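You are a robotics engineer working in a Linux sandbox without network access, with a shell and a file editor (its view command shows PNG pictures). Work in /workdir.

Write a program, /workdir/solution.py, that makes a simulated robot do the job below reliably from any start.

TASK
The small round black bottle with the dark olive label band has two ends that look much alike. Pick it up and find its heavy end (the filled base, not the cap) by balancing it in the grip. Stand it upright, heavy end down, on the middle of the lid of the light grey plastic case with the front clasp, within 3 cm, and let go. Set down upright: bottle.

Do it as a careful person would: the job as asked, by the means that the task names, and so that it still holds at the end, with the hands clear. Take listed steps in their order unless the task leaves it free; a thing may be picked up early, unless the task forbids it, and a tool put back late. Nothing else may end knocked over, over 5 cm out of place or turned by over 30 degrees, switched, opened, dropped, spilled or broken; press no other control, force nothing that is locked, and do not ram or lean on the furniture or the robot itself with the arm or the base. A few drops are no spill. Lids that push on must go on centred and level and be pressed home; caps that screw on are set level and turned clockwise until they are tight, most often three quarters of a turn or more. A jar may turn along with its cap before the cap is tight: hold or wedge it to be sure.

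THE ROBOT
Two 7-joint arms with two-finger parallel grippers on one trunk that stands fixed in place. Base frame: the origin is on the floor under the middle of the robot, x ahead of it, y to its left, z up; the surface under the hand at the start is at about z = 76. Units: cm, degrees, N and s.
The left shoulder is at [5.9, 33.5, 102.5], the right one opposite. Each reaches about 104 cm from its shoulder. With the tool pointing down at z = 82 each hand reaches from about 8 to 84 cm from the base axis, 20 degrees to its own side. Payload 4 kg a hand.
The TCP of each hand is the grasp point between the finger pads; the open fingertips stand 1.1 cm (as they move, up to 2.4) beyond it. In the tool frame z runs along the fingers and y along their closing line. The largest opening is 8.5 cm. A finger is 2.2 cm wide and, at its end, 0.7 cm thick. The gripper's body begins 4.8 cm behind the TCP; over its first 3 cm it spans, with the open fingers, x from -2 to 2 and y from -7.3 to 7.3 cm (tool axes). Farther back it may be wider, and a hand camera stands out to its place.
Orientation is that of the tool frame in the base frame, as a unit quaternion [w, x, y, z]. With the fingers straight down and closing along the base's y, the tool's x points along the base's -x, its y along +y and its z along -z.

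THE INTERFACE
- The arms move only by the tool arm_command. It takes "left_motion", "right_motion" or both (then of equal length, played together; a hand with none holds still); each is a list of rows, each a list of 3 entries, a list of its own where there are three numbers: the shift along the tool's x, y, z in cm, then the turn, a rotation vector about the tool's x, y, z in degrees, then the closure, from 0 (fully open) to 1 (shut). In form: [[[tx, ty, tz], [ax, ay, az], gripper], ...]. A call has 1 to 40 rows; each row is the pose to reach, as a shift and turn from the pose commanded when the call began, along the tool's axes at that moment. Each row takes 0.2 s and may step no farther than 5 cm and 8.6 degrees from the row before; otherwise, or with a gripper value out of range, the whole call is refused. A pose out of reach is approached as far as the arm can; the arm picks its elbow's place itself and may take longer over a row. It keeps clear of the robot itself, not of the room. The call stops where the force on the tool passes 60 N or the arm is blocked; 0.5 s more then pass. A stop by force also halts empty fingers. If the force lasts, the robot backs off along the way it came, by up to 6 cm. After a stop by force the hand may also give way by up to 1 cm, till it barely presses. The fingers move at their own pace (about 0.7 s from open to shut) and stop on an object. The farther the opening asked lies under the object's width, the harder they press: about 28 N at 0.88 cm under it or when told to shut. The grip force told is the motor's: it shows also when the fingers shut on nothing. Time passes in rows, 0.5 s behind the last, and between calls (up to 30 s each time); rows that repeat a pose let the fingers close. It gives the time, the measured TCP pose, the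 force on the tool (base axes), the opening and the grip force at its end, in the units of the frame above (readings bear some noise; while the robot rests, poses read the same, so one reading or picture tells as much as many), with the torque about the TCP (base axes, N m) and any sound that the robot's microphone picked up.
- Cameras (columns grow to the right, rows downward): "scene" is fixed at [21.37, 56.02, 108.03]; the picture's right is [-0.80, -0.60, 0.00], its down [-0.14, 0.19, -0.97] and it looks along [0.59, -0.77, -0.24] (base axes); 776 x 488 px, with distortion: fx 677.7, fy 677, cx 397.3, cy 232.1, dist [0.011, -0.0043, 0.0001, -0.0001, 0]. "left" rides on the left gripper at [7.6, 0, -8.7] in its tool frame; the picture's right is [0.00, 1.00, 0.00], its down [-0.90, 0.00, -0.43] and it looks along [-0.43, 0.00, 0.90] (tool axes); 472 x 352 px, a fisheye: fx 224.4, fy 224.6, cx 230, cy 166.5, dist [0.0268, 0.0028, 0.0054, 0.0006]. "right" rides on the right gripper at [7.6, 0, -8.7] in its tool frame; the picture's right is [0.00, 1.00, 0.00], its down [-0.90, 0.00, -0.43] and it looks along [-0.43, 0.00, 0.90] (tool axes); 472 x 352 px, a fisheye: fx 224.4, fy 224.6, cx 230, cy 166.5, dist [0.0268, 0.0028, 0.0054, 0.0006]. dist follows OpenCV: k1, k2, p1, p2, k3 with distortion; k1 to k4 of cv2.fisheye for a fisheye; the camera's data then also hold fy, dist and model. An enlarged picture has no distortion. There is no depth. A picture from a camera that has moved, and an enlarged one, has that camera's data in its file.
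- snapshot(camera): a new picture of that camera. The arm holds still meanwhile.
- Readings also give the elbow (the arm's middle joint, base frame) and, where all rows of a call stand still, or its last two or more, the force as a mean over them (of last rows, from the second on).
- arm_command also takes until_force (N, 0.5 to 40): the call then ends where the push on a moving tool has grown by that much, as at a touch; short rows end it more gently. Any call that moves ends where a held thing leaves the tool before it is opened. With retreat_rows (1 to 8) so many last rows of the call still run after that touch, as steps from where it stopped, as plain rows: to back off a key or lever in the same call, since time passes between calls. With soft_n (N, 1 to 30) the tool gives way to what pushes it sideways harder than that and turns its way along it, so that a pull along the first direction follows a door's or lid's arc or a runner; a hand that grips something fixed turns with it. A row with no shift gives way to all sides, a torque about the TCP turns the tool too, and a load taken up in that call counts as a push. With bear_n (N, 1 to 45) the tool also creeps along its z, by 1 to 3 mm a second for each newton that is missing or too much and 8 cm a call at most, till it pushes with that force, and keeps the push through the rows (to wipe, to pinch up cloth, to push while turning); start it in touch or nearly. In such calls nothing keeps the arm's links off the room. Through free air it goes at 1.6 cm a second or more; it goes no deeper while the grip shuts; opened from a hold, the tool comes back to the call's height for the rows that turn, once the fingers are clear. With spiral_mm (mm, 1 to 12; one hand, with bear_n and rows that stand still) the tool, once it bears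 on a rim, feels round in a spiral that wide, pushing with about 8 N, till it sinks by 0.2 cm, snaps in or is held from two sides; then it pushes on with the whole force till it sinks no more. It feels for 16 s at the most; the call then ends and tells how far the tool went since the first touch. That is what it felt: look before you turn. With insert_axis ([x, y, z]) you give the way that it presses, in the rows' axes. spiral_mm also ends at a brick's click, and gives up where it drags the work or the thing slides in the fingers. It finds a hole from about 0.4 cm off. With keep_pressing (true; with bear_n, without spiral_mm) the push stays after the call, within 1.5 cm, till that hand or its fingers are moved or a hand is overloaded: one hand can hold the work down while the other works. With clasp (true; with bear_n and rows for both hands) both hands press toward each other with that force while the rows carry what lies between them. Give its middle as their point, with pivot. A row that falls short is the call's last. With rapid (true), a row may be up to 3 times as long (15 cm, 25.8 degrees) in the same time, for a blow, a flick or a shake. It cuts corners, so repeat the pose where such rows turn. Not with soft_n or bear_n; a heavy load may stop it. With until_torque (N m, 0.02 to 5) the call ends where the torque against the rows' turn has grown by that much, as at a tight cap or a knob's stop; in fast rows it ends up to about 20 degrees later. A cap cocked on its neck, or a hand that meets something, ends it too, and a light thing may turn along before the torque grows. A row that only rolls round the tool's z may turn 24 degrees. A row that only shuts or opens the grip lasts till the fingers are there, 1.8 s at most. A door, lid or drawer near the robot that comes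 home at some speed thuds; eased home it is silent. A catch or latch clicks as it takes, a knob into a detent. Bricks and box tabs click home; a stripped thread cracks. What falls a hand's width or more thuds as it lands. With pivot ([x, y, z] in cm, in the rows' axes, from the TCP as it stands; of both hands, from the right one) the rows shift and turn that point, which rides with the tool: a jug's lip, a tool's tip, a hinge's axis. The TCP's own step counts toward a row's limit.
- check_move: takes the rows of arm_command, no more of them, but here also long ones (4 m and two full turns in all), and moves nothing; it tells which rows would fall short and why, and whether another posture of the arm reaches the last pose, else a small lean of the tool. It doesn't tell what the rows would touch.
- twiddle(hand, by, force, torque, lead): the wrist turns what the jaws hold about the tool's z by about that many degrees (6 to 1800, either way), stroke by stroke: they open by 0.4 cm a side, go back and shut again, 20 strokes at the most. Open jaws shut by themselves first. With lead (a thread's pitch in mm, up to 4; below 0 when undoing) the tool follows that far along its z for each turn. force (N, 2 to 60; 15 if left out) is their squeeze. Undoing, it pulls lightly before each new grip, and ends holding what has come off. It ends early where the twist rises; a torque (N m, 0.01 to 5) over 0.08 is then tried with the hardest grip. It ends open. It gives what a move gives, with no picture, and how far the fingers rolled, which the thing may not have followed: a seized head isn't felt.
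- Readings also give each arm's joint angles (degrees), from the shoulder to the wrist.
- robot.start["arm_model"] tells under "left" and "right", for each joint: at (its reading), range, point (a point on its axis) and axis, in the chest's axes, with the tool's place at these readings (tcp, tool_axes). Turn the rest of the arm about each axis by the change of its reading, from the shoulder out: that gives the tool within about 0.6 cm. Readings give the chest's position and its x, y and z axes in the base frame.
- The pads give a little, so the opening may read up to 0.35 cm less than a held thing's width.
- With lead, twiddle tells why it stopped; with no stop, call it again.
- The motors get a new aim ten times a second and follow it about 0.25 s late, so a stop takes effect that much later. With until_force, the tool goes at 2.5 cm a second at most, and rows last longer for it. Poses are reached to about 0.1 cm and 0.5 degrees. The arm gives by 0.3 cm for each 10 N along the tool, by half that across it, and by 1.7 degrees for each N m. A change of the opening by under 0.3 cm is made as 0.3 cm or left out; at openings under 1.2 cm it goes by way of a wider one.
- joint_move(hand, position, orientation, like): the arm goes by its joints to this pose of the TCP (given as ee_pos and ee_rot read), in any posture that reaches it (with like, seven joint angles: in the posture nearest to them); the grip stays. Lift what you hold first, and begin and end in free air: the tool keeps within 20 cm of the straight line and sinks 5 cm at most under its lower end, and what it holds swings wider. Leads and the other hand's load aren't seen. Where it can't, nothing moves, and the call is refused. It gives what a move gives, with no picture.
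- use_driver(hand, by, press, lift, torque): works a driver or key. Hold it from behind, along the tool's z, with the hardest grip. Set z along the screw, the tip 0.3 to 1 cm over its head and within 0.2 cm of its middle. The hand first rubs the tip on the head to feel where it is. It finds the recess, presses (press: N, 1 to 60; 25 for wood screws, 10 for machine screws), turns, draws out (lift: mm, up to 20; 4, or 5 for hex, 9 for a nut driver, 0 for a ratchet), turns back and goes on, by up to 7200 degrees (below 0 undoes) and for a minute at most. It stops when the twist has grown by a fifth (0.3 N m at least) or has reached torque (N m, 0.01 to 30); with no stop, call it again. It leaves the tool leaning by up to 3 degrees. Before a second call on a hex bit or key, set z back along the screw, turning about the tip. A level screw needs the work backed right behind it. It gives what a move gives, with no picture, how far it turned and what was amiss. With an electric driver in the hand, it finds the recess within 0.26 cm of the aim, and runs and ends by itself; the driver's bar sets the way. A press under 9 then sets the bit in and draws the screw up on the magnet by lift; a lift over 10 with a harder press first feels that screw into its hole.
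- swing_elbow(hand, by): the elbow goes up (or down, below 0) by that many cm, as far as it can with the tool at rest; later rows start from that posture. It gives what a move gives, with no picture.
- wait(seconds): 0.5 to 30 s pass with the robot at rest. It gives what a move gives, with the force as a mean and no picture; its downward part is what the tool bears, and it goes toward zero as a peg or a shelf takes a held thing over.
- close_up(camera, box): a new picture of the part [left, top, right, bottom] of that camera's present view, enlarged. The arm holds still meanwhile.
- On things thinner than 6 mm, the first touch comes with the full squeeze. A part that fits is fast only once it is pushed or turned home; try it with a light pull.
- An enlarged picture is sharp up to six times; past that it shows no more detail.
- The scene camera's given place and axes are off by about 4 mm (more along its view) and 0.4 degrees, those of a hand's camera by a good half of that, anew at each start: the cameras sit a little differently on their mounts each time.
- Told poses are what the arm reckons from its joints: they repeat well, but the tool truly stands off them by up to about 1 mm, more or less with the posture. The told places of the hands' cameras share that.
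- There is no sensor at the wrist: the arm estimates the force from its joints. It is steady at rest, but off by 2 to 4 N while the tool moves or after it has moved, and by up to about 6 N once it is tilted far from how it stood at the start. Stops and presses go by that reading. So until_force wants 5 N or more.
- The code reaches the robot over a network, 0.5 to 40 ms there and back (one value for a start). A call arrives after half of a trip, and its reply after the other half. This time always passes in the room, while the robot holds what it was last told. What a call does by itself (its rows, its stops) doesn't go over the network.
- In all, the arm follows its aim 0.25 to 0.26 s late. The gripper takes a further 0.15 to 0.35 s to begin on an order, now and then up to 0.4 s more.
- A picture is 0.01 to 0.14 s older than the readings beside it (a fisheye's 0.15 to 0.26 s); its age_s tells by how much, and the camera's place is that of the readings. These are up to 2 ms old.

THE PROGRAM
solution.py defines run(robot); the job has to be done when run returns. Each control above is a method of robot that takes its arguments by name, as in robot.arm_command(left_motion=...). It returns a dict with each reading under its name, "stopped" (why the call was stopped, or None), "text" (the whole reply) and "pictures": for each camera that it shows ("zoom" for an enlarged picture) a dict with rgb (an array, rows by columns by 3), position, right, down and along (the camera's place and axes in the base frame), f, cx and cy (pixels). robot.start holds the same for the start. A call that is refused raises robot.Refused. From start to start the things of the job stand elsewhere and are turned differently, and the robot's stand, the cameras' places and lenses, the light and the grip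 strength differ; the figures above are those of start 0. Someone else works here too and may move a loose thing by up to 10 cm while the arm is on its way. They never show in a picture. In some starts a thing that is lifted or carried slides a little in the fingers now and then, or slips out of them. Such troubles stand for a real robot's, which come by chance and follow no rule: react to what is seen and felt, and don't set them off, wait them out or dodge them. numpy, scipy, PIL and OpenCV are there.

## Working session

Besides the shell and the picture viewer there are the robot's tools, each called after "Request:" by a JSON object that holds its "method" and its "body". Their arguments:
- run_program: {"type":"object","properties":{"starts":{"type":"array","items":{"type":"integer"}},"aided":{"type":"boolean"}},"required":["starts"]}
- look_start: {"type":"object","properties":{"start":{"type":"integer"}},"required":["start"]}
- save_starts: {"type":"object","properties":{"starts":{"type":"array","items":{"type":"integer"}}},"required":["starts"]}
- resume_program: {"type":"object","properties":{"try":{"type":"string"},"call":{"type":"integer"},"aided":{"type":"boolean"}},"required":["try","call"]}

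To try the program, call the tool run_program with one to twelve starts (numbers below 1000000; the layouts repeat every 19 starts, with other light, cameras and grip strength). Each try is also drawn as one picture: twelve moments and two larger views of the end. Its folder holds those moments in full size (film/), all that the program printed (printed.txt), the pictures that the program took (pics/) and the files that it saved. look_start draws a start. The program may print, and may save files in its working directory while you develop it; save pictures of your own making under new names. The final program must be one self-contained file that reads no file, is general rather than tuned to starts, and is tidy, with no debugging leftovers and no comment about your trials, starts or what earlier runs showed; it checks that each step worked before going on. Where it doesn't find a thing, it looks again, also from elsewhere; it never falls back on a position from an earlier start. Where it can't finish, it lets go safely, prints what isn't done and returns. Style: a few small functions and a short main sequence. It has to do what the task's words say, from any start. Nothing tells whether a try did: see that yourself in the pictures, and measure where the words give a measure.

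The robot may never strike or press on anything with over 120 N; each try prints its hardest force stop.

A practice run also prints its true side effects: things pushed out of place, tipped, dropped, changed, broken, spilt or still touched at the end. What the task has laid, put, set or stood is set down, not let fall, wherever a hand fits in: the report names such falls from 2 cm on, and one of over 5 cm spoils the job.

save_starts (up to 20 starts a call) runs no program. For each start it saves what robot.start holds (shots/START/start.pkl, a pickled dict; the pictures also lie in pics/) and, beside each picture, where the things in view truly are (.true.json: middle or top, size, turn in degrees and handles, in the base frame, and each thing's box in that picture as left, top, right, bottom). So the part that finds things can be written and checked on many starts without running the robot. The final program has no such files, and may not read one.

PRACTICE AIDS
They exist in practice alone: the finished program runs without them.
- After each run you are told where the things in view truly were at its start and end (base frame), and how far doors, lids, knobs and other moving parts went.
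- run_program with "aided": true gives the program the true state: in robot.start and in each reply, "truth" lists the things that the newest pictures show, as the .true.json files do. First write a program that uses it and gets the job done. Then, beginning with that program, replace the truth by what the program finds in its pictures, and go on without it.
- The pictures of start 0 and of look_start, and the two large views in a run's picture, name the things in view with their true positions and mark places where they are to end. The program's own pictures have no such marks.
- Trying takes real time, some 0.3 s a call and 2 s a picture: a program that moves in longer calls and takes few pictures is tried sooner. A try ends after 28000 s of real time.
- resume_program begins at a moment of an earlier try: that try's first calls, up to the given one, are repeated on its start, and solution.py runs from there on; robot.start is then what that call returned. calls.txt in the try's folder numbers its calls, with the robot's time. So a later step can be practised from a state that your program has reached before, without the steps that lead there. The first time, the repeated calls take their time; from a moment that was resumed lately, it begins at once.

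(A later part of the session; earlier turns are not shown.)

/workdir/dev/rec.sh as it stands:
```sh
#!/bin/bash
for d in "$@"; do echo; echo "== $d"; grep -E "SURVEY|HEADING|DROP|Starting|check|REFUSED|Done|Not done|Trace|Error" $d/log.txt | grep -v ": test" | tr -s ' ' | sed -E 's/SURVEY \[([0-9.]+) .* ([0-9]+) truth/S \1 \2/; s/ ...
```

Request:
{"method": "run_program", "body": {"starts": [32,35,45,47], "aided": true}}

```text
start 32: the program ran to its end; ended at 708 s after 697 calls; force stops 0; side effects: none; picture: runs/027_start32/film.png
truly, at the start (base frame, cm): flux bottle middle [73.1, -6.6, 77.6], turned -93.0 degrees; socket set case middle [76.8, 13.5, 78.0], turned -14.0 degrees; flux bottle cap middle [71.5, -6.5, 77.7], turned -93.0 degrees; desk display middle [82.0, -7.0, 81.0], turned -91.0 degrees; loyalty card middle [92.4, 31.4, 76.0], turned -101.0 degrees
truly, at the end (base frame, cm): flux bottle middle [76.1, 12.6, 82.0], turned 46.0 degrees; socket set case middle [76.8, 13.5, 78.0], turned -14.0 degrees; flux bottle cap middle [76.1, 12.6, 83.6], turned 46.0 degrees; desk display middle [82.0, -7.0, 81.0], turned -91.0 degrees
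truly, parts that move: wire stripper handle turns from 0 (shut) to 18 (open) degrees: 0 at the start, 0 to 0 on the way, 0 at the end; spinner wheel turns from 0 (shut) to 360 (open) degrees: -0 at the start, -0 to -0 on the way, -0 at the end; clamp strap slides from 2 (shut) to 0 (open) mm: 0.1 at the start, 0.1 to 0.1 on the way, 0.1 at the end; near clamp screw turns from 720 (shut) to 0 (open) degrees: 0 at the start, 0 to 0 on the way, 0 at the end; far clamp screw turns from 720 (shut) to 0 (open) degrees: 0 at the start, 0 to 0 on the way, 0 at the end; white dimmer knob turns from 0 (shut) to 300 (open) degrees: 0 at the start, 0 to 0 on the way, 0 at the end; first plate screw turns from 1080 (shut) to 0 (open) degrees: 1080 at the start, 1080 to 1080 on the way, 1080 at the end; second plate screw turns from 1080 (shut) to 0 (open) degrees: 1080 at the start, 1080 to 1080 on the way, 1080 at the end

start 35: the program ran to its end; ended at 554 s after 542 calls; force stops 0; side effects: none; picture: runs/027_start35/film.png
truly, at the start (base frame, cm): flux bottle middle [63.1, -16.6, 77.6], turned -93.0 degrees; socket set case middle [68.6, 4.4, 78.0], turned -81.0 degrees; flux bottle cap middle [61.5, -16.5, 77.7], turned -93.0 degrees; desk display middle [72.0, -17.0, 81.0], turned -91.0 degrees; loyalty card middle [82.4, 21.4, 76.0], turned -101.0 degrees; mounting screw middle [84.3, 4.7, 76.3], turned 6.0 degrees; white dimmer knob middle [89.2, 12.6, 81.4], turned to 0.0 degrees (shut 0.0, open 300.0); screw bag middle [84.5, 3.9, 76.5], its own corners [[79.8, 2.5, 76.5], [85.9, -0.8, 76.4], [89.0, 5.1, 76.5], [83.1, 8.3, 76.6]], 100% lying open; mounting screw middle [84.7, 3.7, 76.3], turned 13.0 degrees; white dimmer middle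 [89.2, 12.6, 79.3], turned -82.0 degrees; mounting screw middle [85.2, 2.8, 76.2], turned 18.0 degrees; white metal box middle [89.3, 11.8, 78.0], turned -82.0 degrees; near clamp screw middle [89.0, 5.8, 78.7], turned to 0.0 degrees (shut 720.0, open 0.0); narrow screw tin lid middle [91.7, 26.6, 83.4], turned -90.0 degrees; plastic vial middle [86.3, 30.8, 76.4], turned -86.0 degrees
truly, at the end (base frame, cm): flux bottle middle [68.5, 4.1, 82.0], turned -131.0 degrees; socket set case middle [68.6, 4.4, 78.0], turned -80.0 degrees; flux bottle cap middle [68.5, 4.1, 83.6], turned -131.0 degrees; desk display middle [72.0, -17.0, 81.0], turned -91.0 degrees; black patch cable middle [78.3, 44.1, 76.3]; screw bag middle [84.5, 3.9, 76.5], its own corners [[79.8, 2.5, 76.5], [85.9, -0.8, 76.4], [89.0, 5.1, 76.5], [83.1, 8.3, 76.6]], 100% lying open; mounting screw middle [84.3, 4.7, 76.3], turned 6.0 degrees; mounting screw middle [84.7, 3.7, 76.3], turned 13.0 degrees; mounting screw middle [85.2, 2.8, 76.2], turned 18.0 degrees; extension cord middle [86.0, -11.7, 76.6]; extension cord middle [82.0, -25.3, 76.4]; near clamp screw middle [89.0, 5.8, 78.7], turned to 0.0 degrees (shut 720.0, open 0.0); long screwdriver middle [92.4, -2.0, 77.1], turned 67.0 degrees; loyalty card middle [82.4, 21.4, 76.0], turned -101.0 degrees
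truly, parts that move: white dimmer knob turns from 0 (shut) to 300 (open) degrees: 0 at the start, 0 to 0 on the way, 0 at the end; near clamp screw turns from 720 (shut) to 0 (open) degrees: 0 at the start, 0 to 0 on the way, 0 at the end; first plate screw turns from 1080 (shut) to 0 (open) degrees: 1080 at the start, 1080 to 1080 on the way, 1080 at the end; clamp strap slides from 2 (shut) to 0 (open) mm: 0.1 at the start, 0.1 to 0.1 on the way, 0.1 at the end; far clamp screw turns from 720 (shut) to 0 (open) degrees: 0 at the start, 0 to 0 on the way, 0 at the end; second plate screw turns from 1080 (shut) to 0 (open) degrees: 1080 at the start, 1080 to 1080 on the way, 1080 at the end; wire stripper handle turns from 0 (shut) to 18 (open) degrees: 0 at the start, 0 to 0 on the way, 0 at the end

start 45: the program ran to its end; ended at 788 s after 818 calls; force stops 0; side effects: none; picture: runs/027_start45/film.png
truly, at the start (base frame, cm): flux bottle middle [63.1, -11.6, 77.6], turned -93.0 degrees; socket set case middle [66.0, 11.0, 78.0], turned 103.0 degrees; flux bottle cap middle [61.5, -11.5, 77.7], turned -93.0 degrees; desk display middle [72.0, -12.0, 81.0], turned -91.0 degrees; loyalty card middle [82.4, 26.4, 76.0], turned -101.0 degrees; white dimmer knob middle [89.2, 17.6, 81.4], turned to 0.0 degrees (shut 0.0, open 300.0)
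truly, at the end (base frame, cm): flux bottle middle [66.3, 10.7, 82.0], turned -41.0 degrees; socket set case middle [66.0, 11.0, 78.0], turned 103.0 degrees; flux bottle cap middle [66.3, 10.7, 83.6], turned -41.0 degrees; desk display middle [73.2, -13.2, 81.0], turned -100.0 degrees; black patch cable middle [78.3, 49.1, 76.3]; extension cord middle [86.0, -6.7, 76.6]; extension cord middle [82.3, -20.7, 76.4]; screw bag middle [84.5, 8.9, 76.5], its own corners [[79.8, 7.5, 76.5], [85.9, 4.2, 76.4], [89.0, 10.1, 76.5], [83.1, 13.3, 76.6]], 100% lying open; mounting screw middle [84.3, 9.7, 76.3], turned 6.0 degrees; mounting screw middle [84.7, 8.7, 76.3], turned 13.0 degrees; mounting screw middle [85.2, 7.8, 76.2], turned 18.0 degrees; loyalty card middle [82.4, 26.4, 76.0], turned -101.0 degrees; long screwdriver middle [92.4, 3.0, 77.1], turned 67.0 degrees
truly, parts that move: white dimmer knob turns from 0 (shut) to 300 (open) degrees: 0 at the start, 0 to 0 on the way, 0 at the end; near clamp screw turns from 720 (shut) to 0 (open) degrees: 0 at the start, 0 to 0 on the way, 0 at the end; wire stripper handle turns from 0 (shut) to 18 (open) degrees: 0 at the start, 0 to 0 on the way, 0 at the end; clamp strap slides from 2 (shut) to 0 (open) mm: 0.1 at the start, 0.1 to 0.1 on the way, 0.1 at the end; spinner wheel turns from 0 (shut) to 360 (open) degrees: -0 at the start, -0 to -0 on the way, -0 at the end; far clamp screw turns from 720 (shut) to 0 (open) degrees: 0 at the start, 0 to 0 on the way, 0 at the end; first plate screw turns from 1080 (shut) to 0 (open) degrees: 1080 at the start, 1080 to 1080 on the way, 1080 at the end; second plate screw turns from 1080 (shut) to 0 (open) degrees: 1080 at the start, 1080 to 1080 on the way, 1080 at the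 end

start 47: the program ran to its end; ended at 677 s after 705 calls; force stops 0; side effects: none; picture: runs/027_start47/film.png
truly, at the start (base frame, cm): flux bottle middle [68.1, -16.6, 77.6], turned -93.0 degrees; socket set case middle [71.5, 6.3, 78.0], turned -95.0 degrees; flux bottle cap middle [66.5, -16.5, 77.7], turned -93.0 degrees; desk display middle [77.0, -17.0, 81.0], turned -91.0 degrees; extension cord middle [87.0, -25.3, 76.4]; string light bundle middle [89.6, -51.2, 78.2], turned -78.0 degrees; extension cord socket middle [94.2, -34.4, 77.2], turned 20.0 degrees
truly, at the end (base frame, cm): flux bottle middle [71.7, 5.0, 82.0], turned -162.0 degrees; socket set case middle [71.6, 5.6, 78.0], turned -99.0 degrees; flux bottle cap middle [71.7, 5.0, 83.6], turned -162.0 degrees; desk display middle [77.0, -17.0, 81.0], turned -91.0 degrees; black patch cable middle [83.3, 44.1, 76.3]
truly, parts that move: wire stripper handle turns from 0 (shut) to 18 (open) degrees: 0 at the start, 0 to 0 on the way, 0 at the end; spinner wheel turns from 0 (shut) to 360 (open) degrees: -0 at the start, -0 to -0 on the way, -0 at the end; clamp strap slides from 2 (shut) to 0 (open) mm: 0.1 at the start, 0.1 to 0.1 on the way, 0.1 at the end; near clamp screw turns from 720 (shut) to 0 (open) degrees: 0 at the start, 0 to 0 on the way, 0 at the end; first plate screw turns from 1080 (shut) to 0 (open) degrees: 1080 at the start, 1080 to 1080 on the way, 1080 at the end; second plate screw turns from 1080 (shut) to 0 (open) degrees: 1080 at the start, 1080 to 1080 on the way, 1080 at the end; white dimmer knob turns from 0 (shut) to 300 (open) degrees: 0 at the start, 0 to 0 on the way, 0 at the end; far clamp screw turns from 720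 (shut) to 0 (open) degrees: 0 at the start, 0 to 0 on the way, 0 at the end
```

```bash
cd /workdir/runs; bash ../dev/rec.sh 027_*
```

```text
== 027_start32

[23] S 0.33 5 [72.9 -6.58 77.64 -3. -1. ] err 0.23 1
[33] S 0.34 5 [72.9 -6.58 77.64 -3. -1. ] err 0.23 1
[33] DROP 1
[69] S 0.45 5 [78.77 0.57 77.7 52. 0. ] err 0.26 0 H-38
[116] S 0.48 5 [68.97 -7.97 77.69 46. -1. ] err 0.18 2 H47
[167] S 0.52 5 [ 77. 13. 82.2 -16. -90. ] err 0.18 0
[167] DROP 2
[207] S 0.4 5 [70.34 1.85 77.7 49. 0. ] err 0.15 0 H49
[231] !! the held thing left the tool; the commanded pose is now the measured one).
[243] S 0.37 5 [68.04 1.45 77.7 49. 0. ] err 0.16 1 H48
[306] S 0.48 5 [ 77. 13.7 82.2 -104. -90. ] err 0.20 0
[306] DROP 3
[349] S 0.45 5 [73.96 -5.77 77.7 53. 0. ] err 0.16 2 H51
[402] S 0.51 5 [ 77. 13.1 82.2 -133. -90. ] err 0.23 0
[402] DROP 4
[449] S 0.6 5 [71.54 -5.1 77.7 66. 0. ] err 0.18 0 H66
[477] !! the held thing left the tool; the commanded pose is now the measured one).
[494] S 0.48 5 [ 70.83 -2.17 77.7 -73. 0. ] err 0.21 1 H18
[547] S 0.35 5 [69. -8.16 77.64 -6. -1. ] err 0.15 3 H-3
[600] S 0.52 5 [ 76.9 12.9 82.2 136. -90. ] err 0.21 0
[600] DROP 5
[647] S 0.51 5 [ 72.4 1.8 78.2 137. -90. ] err 0.13 0 H28
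[703] S 0.53 5 [ 76.1 12.6 82.2 136. -90. ] err 0.18 0
[703] Done: the bottle stands on its heavy end in the middle of the lid.
== 027_start35

[23] S 0.46 5 [ 62.9 -16.58 77.64 -3. -1. ] err 0.12 2
[32] S 0.45 5 [ 62.9 -16.58 77.64 -3. -1. ] err 0.13 2
[32] DROP 1
[43] check: right hand would fall short: row 5, 6, 7, 8, 9, 10, 11, 12, 13, 14, 15, 16, 17 (row 5: j
[60] S 0.45 5 [ 62.9 -16.58 77.64 -3. -1. ] err 0.13 2 H-5
[112] S 0.48 5 [ 68.6 4. 82.2 -136. -90. ] err 0.22 0
[112] DROP 2
[160] S 0.44 5 [ 62.7 -10. 78.2 -145. -90. ] err 0.21 0 H22
[215] S 0.48 5 [ 68.7 4.2 82.2 -136. -90. ] err 0.31 0
[215] DROP 3
[257] S 0.56 5 [63.34 -9.8 77.7 25. 0. ] err 0.16 0 H25
[311] S 0.48 5 [ 68.6 4. 82.2 -137. -90. ] err 0.29 0
[311] DROP 4
[356] S 0.49 5 [ 60.46 -7.8 77.7 -84. 0. ] err 0.16 0 H6
[405] S 0.45 5 [ 59.09 -17.99 77.69 -9. -1. ] err 0.11 1 H-8
[458] S 0.46 5 [ 68.2 3.6 82.2 -180. -90. ] err 0.32 0
[458] DROP 5
[498] S 0.4 5 [ 63. -4.1 78.2 -53. -90. ] err 0.14 0 H27
[549] S 0.46 5 [ 68.5 4.1 82.2 -41. -90. ] err 0.25 0
[549] Done: the bottle stands on its heavy end in the middle of the lid.
== 027_start45

[23] S 0.45 5 [ 62.9 -11.58 77.64 -3. -1. ] err 0.17 1
[32] S 0.46 5 [ 62.9 -11.58 77.64 -3. -1. ] err 0.17 1
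[32] DROP 1
[71] S 0.46 5 [ 71.51 -1.95 77.7 124. 0. ] err 0.12 2 H36
[116] S 0.34 5 [ 59.29 -12.89 77.64 43. -1. ] err 0.79 7 H50
[143] !! the held thing left the tool; the commanded pose is now the measured one).
[159] S 0.42 5 [ 60.1 -13.5 78.2 134. -90. ] err 0.18 0 H20
[187] !! the held thing left the tool; the commanded pose is now the measured one).
[206] S 0.62 5 [ 64.7 5.8 82.2 139. -90. ] err 0.14 0 H34
[255] S 0.45 5 [ 66.2 10.5 82.2 141. -90. ] err 0.20 0
[255] DROP 2
[293] S 0.38 5 [71.13 -3.4 77.7 97. 0. ] err 0.19 2 H9
[347] S 0.41 10 [ 59.28 -12.88 77.69 44. -1. ] err 0.15 1 H45
[397] S 0.46 5 [ 66.1 10.5 82.2 -12. -90. ] err 0.21 0
[397] DROP 3
[447] S 0.52 10 [73.39 -2.3 77.7 86. 0. ] err 0.14 2 H-6
[491] S 0.35 5 [ 59.22 -13.02 77.69 46. -1. ] err 0.79 5 H51
[542] S 0.46 5 [ 66.3 10.6 82.2 84. -90. ] err 0.21 0
[542] DROP 4
[585] S 0.5 5 [ 64.42 2.13 77.7 -164. 0. ] err 0.23 1 H105
[639] S 0.41 10 [ 59.27 -12.82 77.64 46. -1. ] err 0.18 2 H45
[688] S 0.46 5 [ 65.9 10.5 82.2 24. -90. ] err 0.22 0
[688] DROP 5
[731] S 0.43 5 [ 62.4 -0.6 78.2 43. -90. ] err 0.18 0 H30
[783] S 0.45 5 [ 66.3 10.7 82.2 49. -90. ] err 0.14 0
[783] Done: the bottle stands on its heavy end in the middle of the lid.
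== 027_start47

[23] S 0.43 5 [ 67.9 -16.58 77.64 -3. -1. ] err 0.12 1
[32] S 0.45 5 [ 67.9 -16.58 77.64 -3. -1. ] err 0.10 3
[32] DROP 1
[68] S 0.47 5 [ 72.28 -15.91 77.69 102. -1. ] err 0.12 4 H16
[113] S 0.41 5 [ 64.36 -18.11 77.7 40. 0. ] err 0.27 2 H42
[165] S 0.49 5 [ 71.6 5.9 82.2 -19. -90. ] err 0.19 0
[165] DROP 2
[206] S 0.37 5 [ 67.54 -23.51 77.69 35. -1. ] err 0.87 4 H-51
[249] S 0.56 5 [ 64.27 -17.82 77.7 39. 0. ] err 0.12 2 H41
[301] S 0.51 5 [ 71.6 5.7 82.2 135. -90. ] err 0.14 0
[301] DROP 3
[346] S 0.5 5 [ 66.2 -17.7 78.2 125. -90. ] err 0.12 0 H15
[399] S 0.52 5 [ 71.5 5.7 82.2 142. -90. ] err 0.18 0
[399] DROP 4
[443] S 0.48 5 [ 74.09 -5.43 77.7 148. 0. ] err 0.17 2 H-30
[483] S 0.5 5 [ 64.01 -17.74 77.7 130. 0. ] err 0.09 1 H41
[526] S 0.52 5 [ 64.08 -17.64 77.64 37. -1. ] err 0.14 4 H41
[578] S 0.49 5 [ 71.6 4.9 82.2 -46. -90. ] err 0.15 0
[578] DROP 5
[618] S 0.61 5 [ 68.39 -10.45 77.7 49. 0. ] err 0.06 1 H48
[673] S 0.53 5 [ 71.7 5. 82.2 -72. -90. ] err 0.17 0
[673] Done: the bottle stands on its heavy end in the middle of the lid.
```

```bash
cd /workdir; cat dev/core.py
```

```text
"""Find the heavy end of the small black bottle by balancing it in the grip, then stand it on the grey case.

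Lengths are in cm, angles in degrees, forces in N. An attitude of the hand is (heading, lean, roll): lean 0
points the fingers down, roll 180 puts the camera on top. A pose of the bottle is (x, y, z, azimuth, elevation)
of its middle and axis; the rings on its side tell the axis from its reverse. A pose of the case is (x, y, z, yaw).
"""
import cv2
import numpy as np
from numpy.linalg import norm
from scipy.spatial.transform import Rotation
from scipy.special import expit

UP = np.array([0.0, 0.0, 1.0])
TABLE, LID = 76.0, 80.0
CASE_HALF = np.array([6.2, 4.7])
RADIUS, HALF_LENGTH = 1.67, 2.2
RINGS = np.array([-2.18, -0.6, 1.05, 2.15])     # the bottle's ends and the label's edges, along its axis

SHOULDER = np.array([5.9, -33.5])
SEAT = np.array([0.0, 0.0, 1.45])               # the bottle's middle in a firm grip (tool frame)
CORNER = np.array([-1.1, 0.0, 2.3])             # the pads' lowest corner in a light pinch (tool frame)
FOOTPRINT = np.array([[1.3, 4], [1.3, -4], [-2, 4], [-2, -4],           # the fingers, ahead of and beside the bottle
                      [-5, 7], [-5, -7], [-8, 0], [-12, 2], [-12, -2]])  # the gripper's body and camera
OPEN, HALF_OPEN, AJAR, SHUT = 0.0, 0.25, 0.55, 1.0
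LEAN = 45
TRIAL_LIFT = 1.2
ROLL_HEIGHT, CARRY_HEIGHT = TABLE + 3.7, LID + HALF_LENGTH + 0.9        # of the bottle's middle
CLEAR_HEIGHT = LID + 11
LOOKOUTS = [(49, -4, 95), (40, -12, 97), (52, 12, 95), (52, -26, 95)]
LOOKING = (0, LEAN, 180)
LEFT_REST, WATCHING = (48, 38, 100), (-55, LEAN, -180)
POSTURES = {"right": [5, 48, -70, 117, 97, 80, -120], "left": [-32, 18, 8, 112, -53, 67, 125]}     # clear of joint limits
ROUNDS = 16


class Trouble(Exception):
    """A step did not work out."""


def unit(vectors):
    return vectors / norm(vectors, axis=-1, keepdims=True)


def direction(azimuth, elevation=0.0):
    a, e = np.broadcast_arrays(np.radians(azimuth), np.radians(elevation))
    return np.stack([np.cos(e) * np.cos(a), np.cos(e) * np.sin(a), np.sin(e)], -1)


def wrap(angle, period=360):
    return (angle + period / 2) % period - period / 2


def grid(*ranges):
    return np.stack(np.meshgrid(*ranges), -1).reshape(-1, len(ranges))


def turn_of(attitude):
    heading, lean, roll = attitude
    return Rotation.from_euler("ZYZ", [heading, 180 - lean, roll], degrees=True)


# ---------------------------------------------------------------- the arm

class Hand:
    """One arm with its gripper and camera; place and turn are the pose last commanded."""

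    def __init__(self, robot, side):
        self.robot, self.side, self.reply = robot, side, robot.start
        self.place, self.turn = self.measured()
        self.attitude, self.closure, self.camera_error = np.zeros(3), OPEN, np.zeros(3)

    def read(self, name):
        return np.array(self.reply[f"{self.side}_{name}"], float)

    def measured(self):
        return self.read("ee_pos"), Rotation.from_quat(np.roll(self.read("ee_rot"), -1))

    def holds(self):
        return self.closure > AJAR and self.read("width") > 2.5

    def command(self, rows, **limits):
        self.reply = self.robot.arm_command(**{f"{self.side}_motion": rows}, **limits)
        if self.reply["stopped"]:
            self.place, self.turn = self.measured()
        return self.reply["stopped"]

    def fingers(self, closure):
        self.closure = closure
        self.command([[[0, 0, 0], [0, 0, 0], closure]])

    def squeeze(self):
        readings = [self.read("grip_force")]
        for _ in range(2):
            self.reply = self.robot.wait(seconds=0.5)
            readings.append(self.read("grip_force"))
        return np.mean(readings)

    def glide(self, place, attitude=None, step=3.0, **limits):
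        """Go straight to a pose. Return why the arm stopped short, or None."""
        start, goal = np.r_[self.place, self.attitude], np.r_[place, self.attitude if attitude is None else attitude]
        change = abs(goal - start)
        count = int(max(norm(change[:3]) / step, change[3:].sum() / (7 if change[:5].any() else 21))) + 1
        path = np.linspace(start, goal, count + 1)[[*range(1, count + 1), -1]]
        for part in np.array_split(path, len(path) // 24 + 1):
            back = self.turn.inv()
            rows = [[back.apply(pose[:3] - self.place).tolist(),
                     (back * turn_of(pose[3:])).as_rotvec(degrees=True).tolist(), self.closure] for pose in part]
            if "every row is in reach" not in self.robot.check_move(**{f"{self.side}_motion": rows})["text"]:
                return "the pose is out of reach"
            if self.command(rows, **limits):
                self.attitude = min(part[:, 3:], key=lambda a: (self.turn.inv() * turn_of(a)).magnitude())
                return self.reply["stopped"]
            self.place, self.attitude, self.turn = part[-1, :3], part[-1, 3:], turn_of(part[-1, 3:])
        return None

    def move(self, place, attitude=None, step=3.0, **limits):
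        stopped = self.glide(place, attitude, step, **limits)
        if stopped:
            raise Trouble(f"a move ended early ({stopped})")

    def travel(self, place, attitude):
        """Rise into free air and go to a pose there by the joints, which also restores the arm's posture."""
        self.glide(np.r_[self.place[:2], max(self.place[2], 97)])
        try:
            self.reply = self.robot.joint_move(hand=self.side, position=np.array(place, float).tolist(), like=POSTURES[self.side],
                                               orientation=np.roll(turn_of(attitude).as_quat(), 1).tolist())
        except self.robot.Refused:
            return self.glide(place, attitude)
        (self.place, self.turn), self.attitude = self.measured(), np.array(attitude)

    def look(self):
        return View(self.robot.snapshot(camera=self.side)["pictures"][self.side], self.turn.apply(self.camera_error))

    def look_at(self, place, radius=5.0):
        """An enlarged picture of what lies round a place."""
        view = self.look()
        size = np.array(view.log.shape[1::-1])
        half = np.clip(radius * view.data["f"] / norm(place - view.eye), 40, size.min() / 2)
        middle = np.clip(view.pixels(place), half, size - half)
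        box = np.r_[middle - half, middle + half].astype(int).tolist()
        return View(self.robot.close_up(camera=self.side, box=box)["pictures"]["zoom"], self.turn.apply(self.camera_error))


# ---------------------------------------------------------------- seeing

class View:
    """A picture, read at places in the room."""

    def __init__(self, picture, camera_error):
        self.data = picture
        self.eye = np.array(picture["position"]) + camera_error
        self.axes = np.array([picture[name] for name in ("right", "down", "along")])
        self.log = np.log(picture["rgb"].astype(np.float32) + 8)

    def pixels(self, points):
        rays, data = (points - self.eye) @ self.axes.T, self.data
        if data.get("model") == "fisheye":
            off_axis = norm(rays[..., :2], axis=-1, keepdims=True) + 1e-9
            angle = np.arctan2(off_axis, rays[..., 2:])
            scale = angle * np.polyval([*data["dist"][::-1], 1], angle ** 2) / off_axis
        else:
            scale = 1 / np.maximum(rays[..., 2:], 0.1)
        return rays[..., :2] * scale * [data["f"], data.get("fy", data["f"])] + [data["cx"], data["cy"]]

    def colours(self, points, blur):
        """Log colours at points (fewer than 32767 groups of them), blurred over so many cm."""
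        sigma = blur * self.data["f"] / norm(points.reshape(-1, 3).mean(0) - self.eye)
        image = cv2.GaussianBlur(self.log, (0, 0), max(sigma, 0.6))
        pixels = self.pixels(points).astype(np.float32).reshape(len(points), -1, 2)
        return cv2.remap(image, pixels, None, cv2.INTER_LINEAR, borderMode=cv2.BORDER_REPLICATE).reshape(points.shape)

    def contrast(self, outline, poses, width):
        """For each pose, how clearly all edges of a thing's outline show: the geometric mean of their steps."""
        points, inward, tints = outline(poses, self.eye)
        sight = unit(points - self.eye)
        across = width * unit(inward - sight * (inward * sight).sum(-1, keepdims=True))
        steps = self.colours(points + across, 0.6 * width) - self.colours(points - across, 0.6 * width)
        thirds = np.stack([part.mean(2) for part in np.split(steps, 3, axis=2)])
        strength = np.where(np.any(tints, -1), (thirds * tints).sum(-1), norm(thirds, axis=-1))
        return np.exp(np.log(np.tanh(np.maximum(strength, 0)) + 0.02).mean((0, 2)))

    def fit(self, outline, poses, freedom, widths):
        """The pose that shows best, and its contrast: a search that narrows round the best guesses."""
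        random = np.random.default_rng(0)
        for spread, width in grid([1.0, 0.6, 0.3], widths):
            scores = self.contrast(outline, poses, width)
            best = poses[np.argsort(-scores)[:15]]
            guesses = np.repeat(best, 25, 0)
            poses = np.vstack([best, guesses + random.normal(size=guesses.shape) * freedom * width * spread])
        return best[0], scores.max()


# An outline gives, for each pose, points along a thing's edges, the ways inward from them, and for each edge
# the tint (red, green, blue) that grows that way; ANY stands for a step of any colour.
ANY = [0, 0, 0]


def bottle_outline(poses, eye):
    """Points on the bottle's ends, its label's edges and its flanks, and the ways into the bottle or label there."""
    middle, axis = poses[:, None, None, :3], direction(poses[:, 3], poses[:, 4])[:, None, None]
    side = np.cross(axis, eye - middle)
    sine = np.minimum(RADIUS / norm(side, axis=-1, keepdims=True), 1)
    side = unit(side)
    front = np.cross(side, axis)
    rings, around = RINGS[:, None, None], np.radians(np.linspace(-58, 58, 12))[:, None]
    face_shows = (abs(rings) > 2) & (((eye - middle) * axis).sum(-1, keepdims=True) / rings > 1)
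    arcs = rings * axis + RADIUS * (np.where(face_shows, -1, 1) * np.cos(around) * front + np.sin(around) * side)
    outward = sine * front + np.array([-1, 1])[:, None, None] * np.sqrt(1 - sine ** 2) * side
    flanks = np.linspace(-2, 2, 12)[:, None] * axis + RADIUS * outward
    inward = [np.broadcast_to(-np.sign(rings) * axis, arcs.shape), np.broadcast_to(-outward, flanks.shape)]
    tints = [ANY, [0, 5, -3], [-6, 6, 0], ANY, ANY, ANY]
    return middle + np.concatenate([arcs, flanks], 1), np.concatenate(inward, 1), tints


def case_outline(poses, eye):
    """Points on the four edges of the case's lid, which is lighter than all round it."""
    outward = direction(poses[:, 3, None, None] + 90.0 * np.arange(4)[:, None])
    walls = poses[:, None, None, :3] + np.tile(CASE_HALF, 2)[:, None, None] * outward
    facing = ((eye - walls) * outward).sum(-1, keepdims=True) > 0
    along = np.tile(CASE_HALF[::-1], 2)[:, None, None] * np.linspace(-0.8, 0.8, 12)[:, None]
    points = walls + along * np.cross(UP, outward) - np.where(facing, 0.5, 0.3) * UP
    return points, -outward, [0, 0, 1]


def calibrate(hand):
    """Measure how far the camera is off its told place, by the light strips on the open fingers."""
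    place, turn = hand.measured()
    inner, outer = hand.read("width") / 2 + np.array([0.21, 0.73])
    corners = np.array([[[1.1, sign * inner, -2.59], [1.1, sign * outer, -2.59], [1.1, sign * outer, 0.89],
                         [1.1, sign * inner, 0.89]] for sign in (-1, 1)]) @ turn.as_matrix().T
    runs = (np.roll(corners, -1, 1) - corners).reshape(8, 1, 3)
    points = place + corners.reshape(8, 1, 3) + np.linspace(0.12, 0.88, 9)[:, None] * runs
    across = unit(np.cross(runs, turn.apply([1, 0, 0])))

    def outline(shifts, eye):
        return points + (shifts - place)[:, None, None], across, ANY

    steps = np.linspace(-0.6, 0.6, 9)
    seen, _ = hand.look_at(place, 6.5).fit(outline, place + grid(steps, steps, steps), 1, (0.15, 0.08, 0.04))
    hand.camera_error = hand.camera_error + turn.inv().apply(place - seen)


def case_near(view, place, span, least):
    """The case's pose, if its lid shows with at least this contrast within a span round this place."""
    steps = np.arange(-span, span + 1.0)
    guesses = grid(place[0] + steps, place[1] + steps, [LID], np.arange(0, 180, 15))
    case, contrast = view.fit(case_outline, guesses, [1, 1, 0, 10], (0.8, 0.4, 0.2))
    return case if contrast > least else None


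def ground_under(places, case):
    offsets = (places[..., :2] - case[:2]) @ direction(case[3] + np.array([0, 90]))[:, :2].T
    return np.where((abs(offsets) < CASE_HALF).all(-1), LID, TABLE)


def cluttered(view, places):
    """Whether something other than the bare, reddish wood shows at these places on the table."""
    around = grid(np.arange(55.0, 80), np.arange(-25.0, 15), [TABLE])
    here, usual = (view.colours(points, 0.4) @ [1, -1, 0] for points in (places, around))
    return here < 0.5 * np.median(usual)


def dark_spots(view, case):
    """Places beyond the fingers where something dark, of the bottle's size, has a lighter surround."""
    places = grid(np.arange(view.eye[0] + 6, 85, 0.5), np.arange(-42, 36, 0.5), [RADIUS])
    places[:, 2] += ground_under(places, case)
    sight = unit(places - view.eye)[:, None]
    side, circle = unit(np.cross(sight, UP)), direction(np.arange(0, 360, 30))
    surround = places[:, None] + 3.4 * (circle[:, :1] * side + circle[:, 1:2] * np.cross(sight, side))
    darkness = np.percentile(view.colours(surround, 0.4)[..., 0], 25, axis=1) - view.colours(places, 0.8)[:, 0]
    for _ in range(5):
        spot = places[darkness.argmax()]
        darkness[norm(places - spot, axis=1) < 3] = -np.inf
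        yield spot


def bottle_near(hand, place, postures):
    """The pose in which the bottle shows best near a place, given (z, azimuths, elevation)s, and its contrast."""
    view, steps = hand.look_at(place), np.linspace(-2.4, 2.4, 17)
    fits = [view.fit(bottle_outline, grid(place[0] + steps, place[1] + steps, *posture),
                     [1, 1, 0, 25, 0], (0.25, 0.12, 0.06)) for posture in postures]
    return max(fits, key=lambda fit: fit[1])


def survey(hand):
    """The poses of bottle and case, and a view of them. The fainter the sighting, the more lookouts are tried."""
    case, sightings = None, []
    for lookout, least in zip(LOOKOUTS, (0.33, 0.3, 0.27, 0.24)):
        hand.travel(lookout, LOOKING)
        view = hand.look()
        case = case_near(view, (70, 8), 22, 0.45) if case is None else case
        if case is None:
            continue
        for spot in dark_spots(view, case):
            ground = ground_under(spot, case)
            sightings.append(bottle_near(hand, spot, [(ground + RADIUS, np.arange(0, 360, 15), 0),
                                                      (ground + HALF_LENGTH, 0, 90), (ground + HALF_LENGTH, 0, -90)]))
        bottle, contrast = max(sightings, key=lambda fit: fit[1])
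        if contrast > least:
            return bottle, case, view
    raise Trouble(f"the {'case' if case is None else 'bottle'} is not to be seen")


def look_again(hand, bottle):
    """The bottle's pose from close by; it has to be about where it was."""
    seen, contrast = bottle_near(hand, bottle[:3], [(bottle[2], bottle[3] + np.arange(-20, 21, 10), bottle[4])])
    if contrast < 0.3 or norm(seen[:3] - bottle[:3]) > 1.5:
        raise Trouble("the bottle is no longer where it was")
    return seen


def look_in_hand(hand, heavy):
    """Where the middle of the bottle, held upright, now sits in the fingers (tool frame)."""
    middle, heading = hand.place + hand.turn.apply(SEAT), hand.attitude[0]
    out, down, tilt = grid(np.arange(-1.5, 2.6, 0.25), np.arange(-1, 3.1, 0.25), np.arange(-24, 25, 8)).T
    guesses = np.c_[middle + np.outer(out, direction(heading)) - np.outer(down, UP),
                    np.full(len(tilt), heading), tilt - 90 * heavy]
    bottle, contrast = hand.look_at(middle).fit(bottle_outline, guesses, [1, 1, 1, 0, 25], (0.2, 0.1))
    if contrast < 0.3:
        raise Trouble("the bottle is not upright in the fingers")
    return hand.turn.inv().apply(bottle[:3] - hand.place)


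# ---------------------------------------------------------------- handling

def stands(bottle):
    return abs(bottle[4]) > 45


def ahead(place):
    """The heading straight away from the right shoulder, at which the arm has most play."""
    x, y = place[:2] - SHOULDER
    return np.degrees(np.arctan2(y, x))


def far_end(bottle, heading):
    """Which end of the bottle points along a heading: 1 or -1, or 0 if it stands or lies across."""
    return round(direction(*bottle[3:]) @ direction(heading))


def choose_heading(bottle, view, heavy, failures):
    """The heading to grip from: a handy one that leaves room for the hand and has not failed at this place."""
    def cost(heading):
        under_hand = np.r_[bottle[:2], TABLE] + FOOTPRINT @ direction(heading + np.array([0, 90]))
        in_the_way = cluttered(view, under_hand) & (bottle[2] < LID)
        failed = sum(norm(place - bottle[:3]) < 1.5 and abs(tried - heading) < 15 for place, tried in failures)
        direct = far_end(bottle, heading) in ([heavy] if heavy else [1, -1])
        return (abs(heading - ahead(bottle)) + 70 * in_the_way[:4].sum() + 25 * in_the_way[4:].sum()
                + 50 * failed - 25 * direct)

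    turns = np.arange(-60, 61, 20) if stands(bottle) else wrap(bottle[3] + np.arange(0, 360, 90) - ahead(bottle))
    return min(ahead(bottle) + turns, key=cost)


def facing(bottle, heading):
    """The attitude to grip with, squared up to a lying bottle."""
    return (heading, LEAN, 0) if stands(bottle) else (heading + wrap(bottle[3] - heading, 90), LEAN, 180)


def seat_at(place, attitude, seat=SEAT):
    return place[:3] - turn_of(attitude).apply(seat)


def hover(hand, bottle, heading):
    """Come down over the bottle in stages, looking on the way. Return its pose."""
    hand.fingers(HALF_OPEN)
    for height, limits in ((CLEAR_HEIGHT - bottle[2], {}), (4.5, {"until_force": 12})):
        attitude = facing(bottle, heading)
        hand.move(seat_at(bottle, attitude) + height * UP, attitude, **limits)
        bottle = look_again(hand, bottle)
    return bottle


def carry(hand, place, attitude=None, seat=SEAT, step=3.0):
    attitude = hand.attitude if attitude is None else attitude
    hand.move(seat_at(place, attitude, seat), attitude, step)
    if not hand.holds():
        raise Trouble("the bottle is not in the fingers")


def pick_up(hand, bottle, heading, height):
    bottle = hover(hand, bottle, heading)
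    attitude = facing(bottle, heading)
    hand.move(seat_at(bottle, attitude), attitude, step=0.5, until_force=12)
    hand.fingers(SHUT)
    carry(hand, np.r_[bottle[:2], height], step=1.0)


def turn_over(hand, bottle, heading, spot, attitude):
    """Take the bottle to the free spot and turn the hand there.

    Half a roll of the leaning hand brings a lying bottle's far end to the bottom, and the other way round.
    """
    unrolled = (*attitude[:2], facing(bottle, heading)[2])
    if norm(bottle[:2] - spot) < 6:
        pick_up(hand, bottle, heading, ROLL_HEIGHT)
    else:
        pick_up(hand, bottle, heading, CARRY_HEIGHT)
        carry(hand, np.r_[spot[0], bottle[1], CARRY_HEIGHT])
        carry(hand, np.r_[spot, CARRY_HEIGHT], unrolled)
    carry(hand, np.r_[spot, ROLL_HEIGHT], unrolled)
    hand.move(hand.place, attitude)


def set_down(hand):
    """Lower what is held until it rests, then open and rise clear."""
    for _ in range(4):
        height = hand.place[2]
        if hand.holds():
            hand.glide(np.r_[hand.place[:2], TABLE + 2], step=0.12, until_force=6)
        if height - hand.place[2] < 0.2:
            break
    hand.fingers(HALF_OPEN)
    hand.glide(np.r_[hand.place[:2], max(hand.place[2], CLEAR_HEIGHT)], step=1.5)


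def lay_out(hand, bottle, heading, heavy, spot):
    """Lay the bottle on the free spot, turned as far as the arm can toward having its heavy end away from it."""
    turn = 0 if stands(bottle) else np.clip(wrap(heading - bottle[3] - 180 * (heavy < 0)), -65, 65)
    turn_over(hand, bottle, heading, spot, (ahead(spot) + turn, LEAN, 180))
    set_down(hand)


def stand_on_lid(hand, watcher, bottle, heading, heavy, spot, case):
    """Bring the bottle upright over the lid's edge, then over its middle, looking at both before each leg."""
    watcher.glide(np.r_[case[:2], LEFT_REST[2]] - 25 * direction(WATCHING[0]), WATCHING)
    attitude = ahead(case), LEAN, 0
    if stands(bottle):
        pick_up(hand, bottle, heading, CARRY_HEIGHT)
    else:
        turn_over(hand, bottle, heading, spot, attitude)
    for _ in range(4):
        case = case_near(watcher.look(), case, 11, 0.3)
        if case is None:
            break
        seat = look_in_hand(hand, heavy)
        here = np.r_[(hand.place + hand.turn.apply(seat))[:2], CARRY_HEIGHT]
        if abs(seat_at(here, hand.attitude, seat)[2] - hand.place[2]) > 0.3:
            carry(hand, here, seat=seat)
        way = np.r_[case[:2], CARRY_HEIGHT] - here
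        if norm(way) < 6:
            carry(hand, here + way, attitude, seat)
            return set_down(hand)
        carry(hand, here + way - 4 * unit(way), attitude, seat)
    raise Trouble("the case is no longer where it was")


# ---------------------------------------------------------------- balancing

def judge(trials):
    """The heavy end (1 along the bottle's axis, -1 against it, 0 not yet sure) and the squeeze needed per cm.

    A pinched bottle tips where its centre of mass is too far from the pinch for the squeeze. Both the centre's
    place and the pads' friction are unknown, so all pairs of them are weighed against the trials.
    """
    centre, need = grid(np.r_[-0.6:-0.15:0.05, 0.2:0.65:0.05], np.arange(1.4, 3.25, 0.1)).T
    belief = np.ones(len(centre))
    for lever, squeeze, tipped in trials:
        tips = expit((abs(lever - centre) - squeeze / need) / 0.12)
        belief *= 0.04 + 0.92 * (tips if tipped else 1 - tips)
    lead = np.average(np.sign(centre), weights=belief)
    return int(np.sign(lead)) * (abs(lead) > 0.998), np.average(need, weights=belief)


def pinch_lightly(hand, bottle, side, need, habit):
    """Pinch with the pads' corners, so far to one side of the middle that an even bottle would be about to tip.

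    Return the squeeze, or None if no light one was had. The habit keeps the closure and lever for the next time.
    """
    attitude = facing(bottle, hand.attitude[0])
    for _ in range(8):
        pivot = bottle[:3] + side * habit["lever"] * direction(bottle[3]) - 0.4 * UP
        place = pivot - turn_of(attitude).apply(CORNER)
        if norm(place - hand.place) > 0.02:
            hand.move(place, attitude, step=0.5, until_force=12)
        hand.fingers(habit["closure"])
        squeeze = hand.squeeze()
        if 1.2 < squeeze < 4.8:
            lever, habit["lever"] = habit["lever"], np.clip(squeeze / need, 0.7, 1.7)
            if abs(lever - habit["lever"]) < 0.22:
                return squeeze
        else:
            habit["closure"] += 0.005 if squeeze <= 1.2 else -0.005
        hand.fingers(AJAR)
    return None


def lift_and_watch(hand, bottle, lever):
    """Lift the pinched bottle a little and put it back. Return how far its axis swung up and the pinch slid."""
    rest = hand.place
    hand.move(rest + TRIAL_LIFT * UP, step=0.15)
    swing, slide, yaw = grid(np.arange(-30, 31, 1.5), np.arange(0, TRIAL_LIFT + 0.05, 0.1), np.linspace(-5, 5, 5)).T
    pivots = bottle[:3] + lever * direction(bottle[3]) + np.outer(TRIAL_LIFT - slide, UP)
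    poses = np.c_[pivots - lever * direction(bottle[3] + yaw, swing), bottle[3] + yaw, swing]
    best = hand.look_at(bottle[:3] + TRIAL_LIFT * UP).contrast(bottle_outline, poses, 0.08).argmax()
    hand.move(rest, step=0.25)
    return swing[best], slide[best]


def balance(hand, bottle, heading, trials):
    """Hang the bottle from light pinches on either side of its middle in turn, and add the outcomes to trials."""
    habits = {side: {"closure": 0.62, "lever": 1.2} for side in (-1, 1)}
    bottle = hover(hand, bottle, heading)
    for side in (-1, 1) * 6:
        heavy, need = judge(trials)
        if heavy:
            break
        bottle = look_again(hand, bottle)
        squeeze = pinch_lightly(hand, bottle, side, need, habits[side])
        if squeeze:
            bottle = look_again(hand, bottle)
            lever = (hand.place + hand.turn.apply(CORNER) - bottle[:3]) @ direction(bottle[3])
            swing, slide = lift_and_watch(hand, bottle, lever)
            tipped = side * swing > 4
            if tipped or slide < 0.6:
                trials.append((lever, squeeze, tipped))
                print(f"Pinched {lever:+.1f} cm from the middle with {squeeze:.1f} N: swung by {swing:+.0f} degrees.")
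        hand.fingers(0.5)
    hand.fingers(HALF_OPEN)
    hand.move(hand.place + 4 * UP)


# ---------------------------------------------------------------- the job

def run(robot):
    hand, watcher = Hand(robot, "right"), Hand(robot, "left")
    watcher.travel(LEFT_REST, WATCHING)
    hand.travel(LOOKOUTS[0], LOOKING)
    calibrate(hand)
    trials, failures, spot = [], [], None
    for _ in range(ROUNDS):
        bottle = heading = None
        try:
            watcher.glide(LEFT_REST, WATCHING)
            bottle, case, view = survey(hand)
            spot = bottle[:2] - 4 * direction(ahead(bottle))[:2] if spot is None else spot
            heavy, _ = judge(trials)
            upright = heavy * bottle[4] < -45
            if upright and norm(bottle[:2] - case[:2]) < 2:
                print("Done: the bottle stands on its heavy end in the middle of the lid.")
                return
            heading = choose_heading(bottle, view, heavy, failures)
            if far_end(bottle, heading) and not heavy:
                balance(hand, bottle, heading, trials)
            elif upright or far_end(bottle, heading) * heavy > 0:
                stand_on_lid(hand, watcher, bottle, heading, heavy, spot, case)
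            else:
                lay_out(hand, bottle, heading, heavy, spot)
        except Trouble as trouble:
            print(f"Starting over: {trouble}.")
            if heading is not None:
                failures.append((bottle[:3], heading))
            set_down(hand)
    print("Not done: the bottle is not known to stand on its heavy end on the lid.")
```

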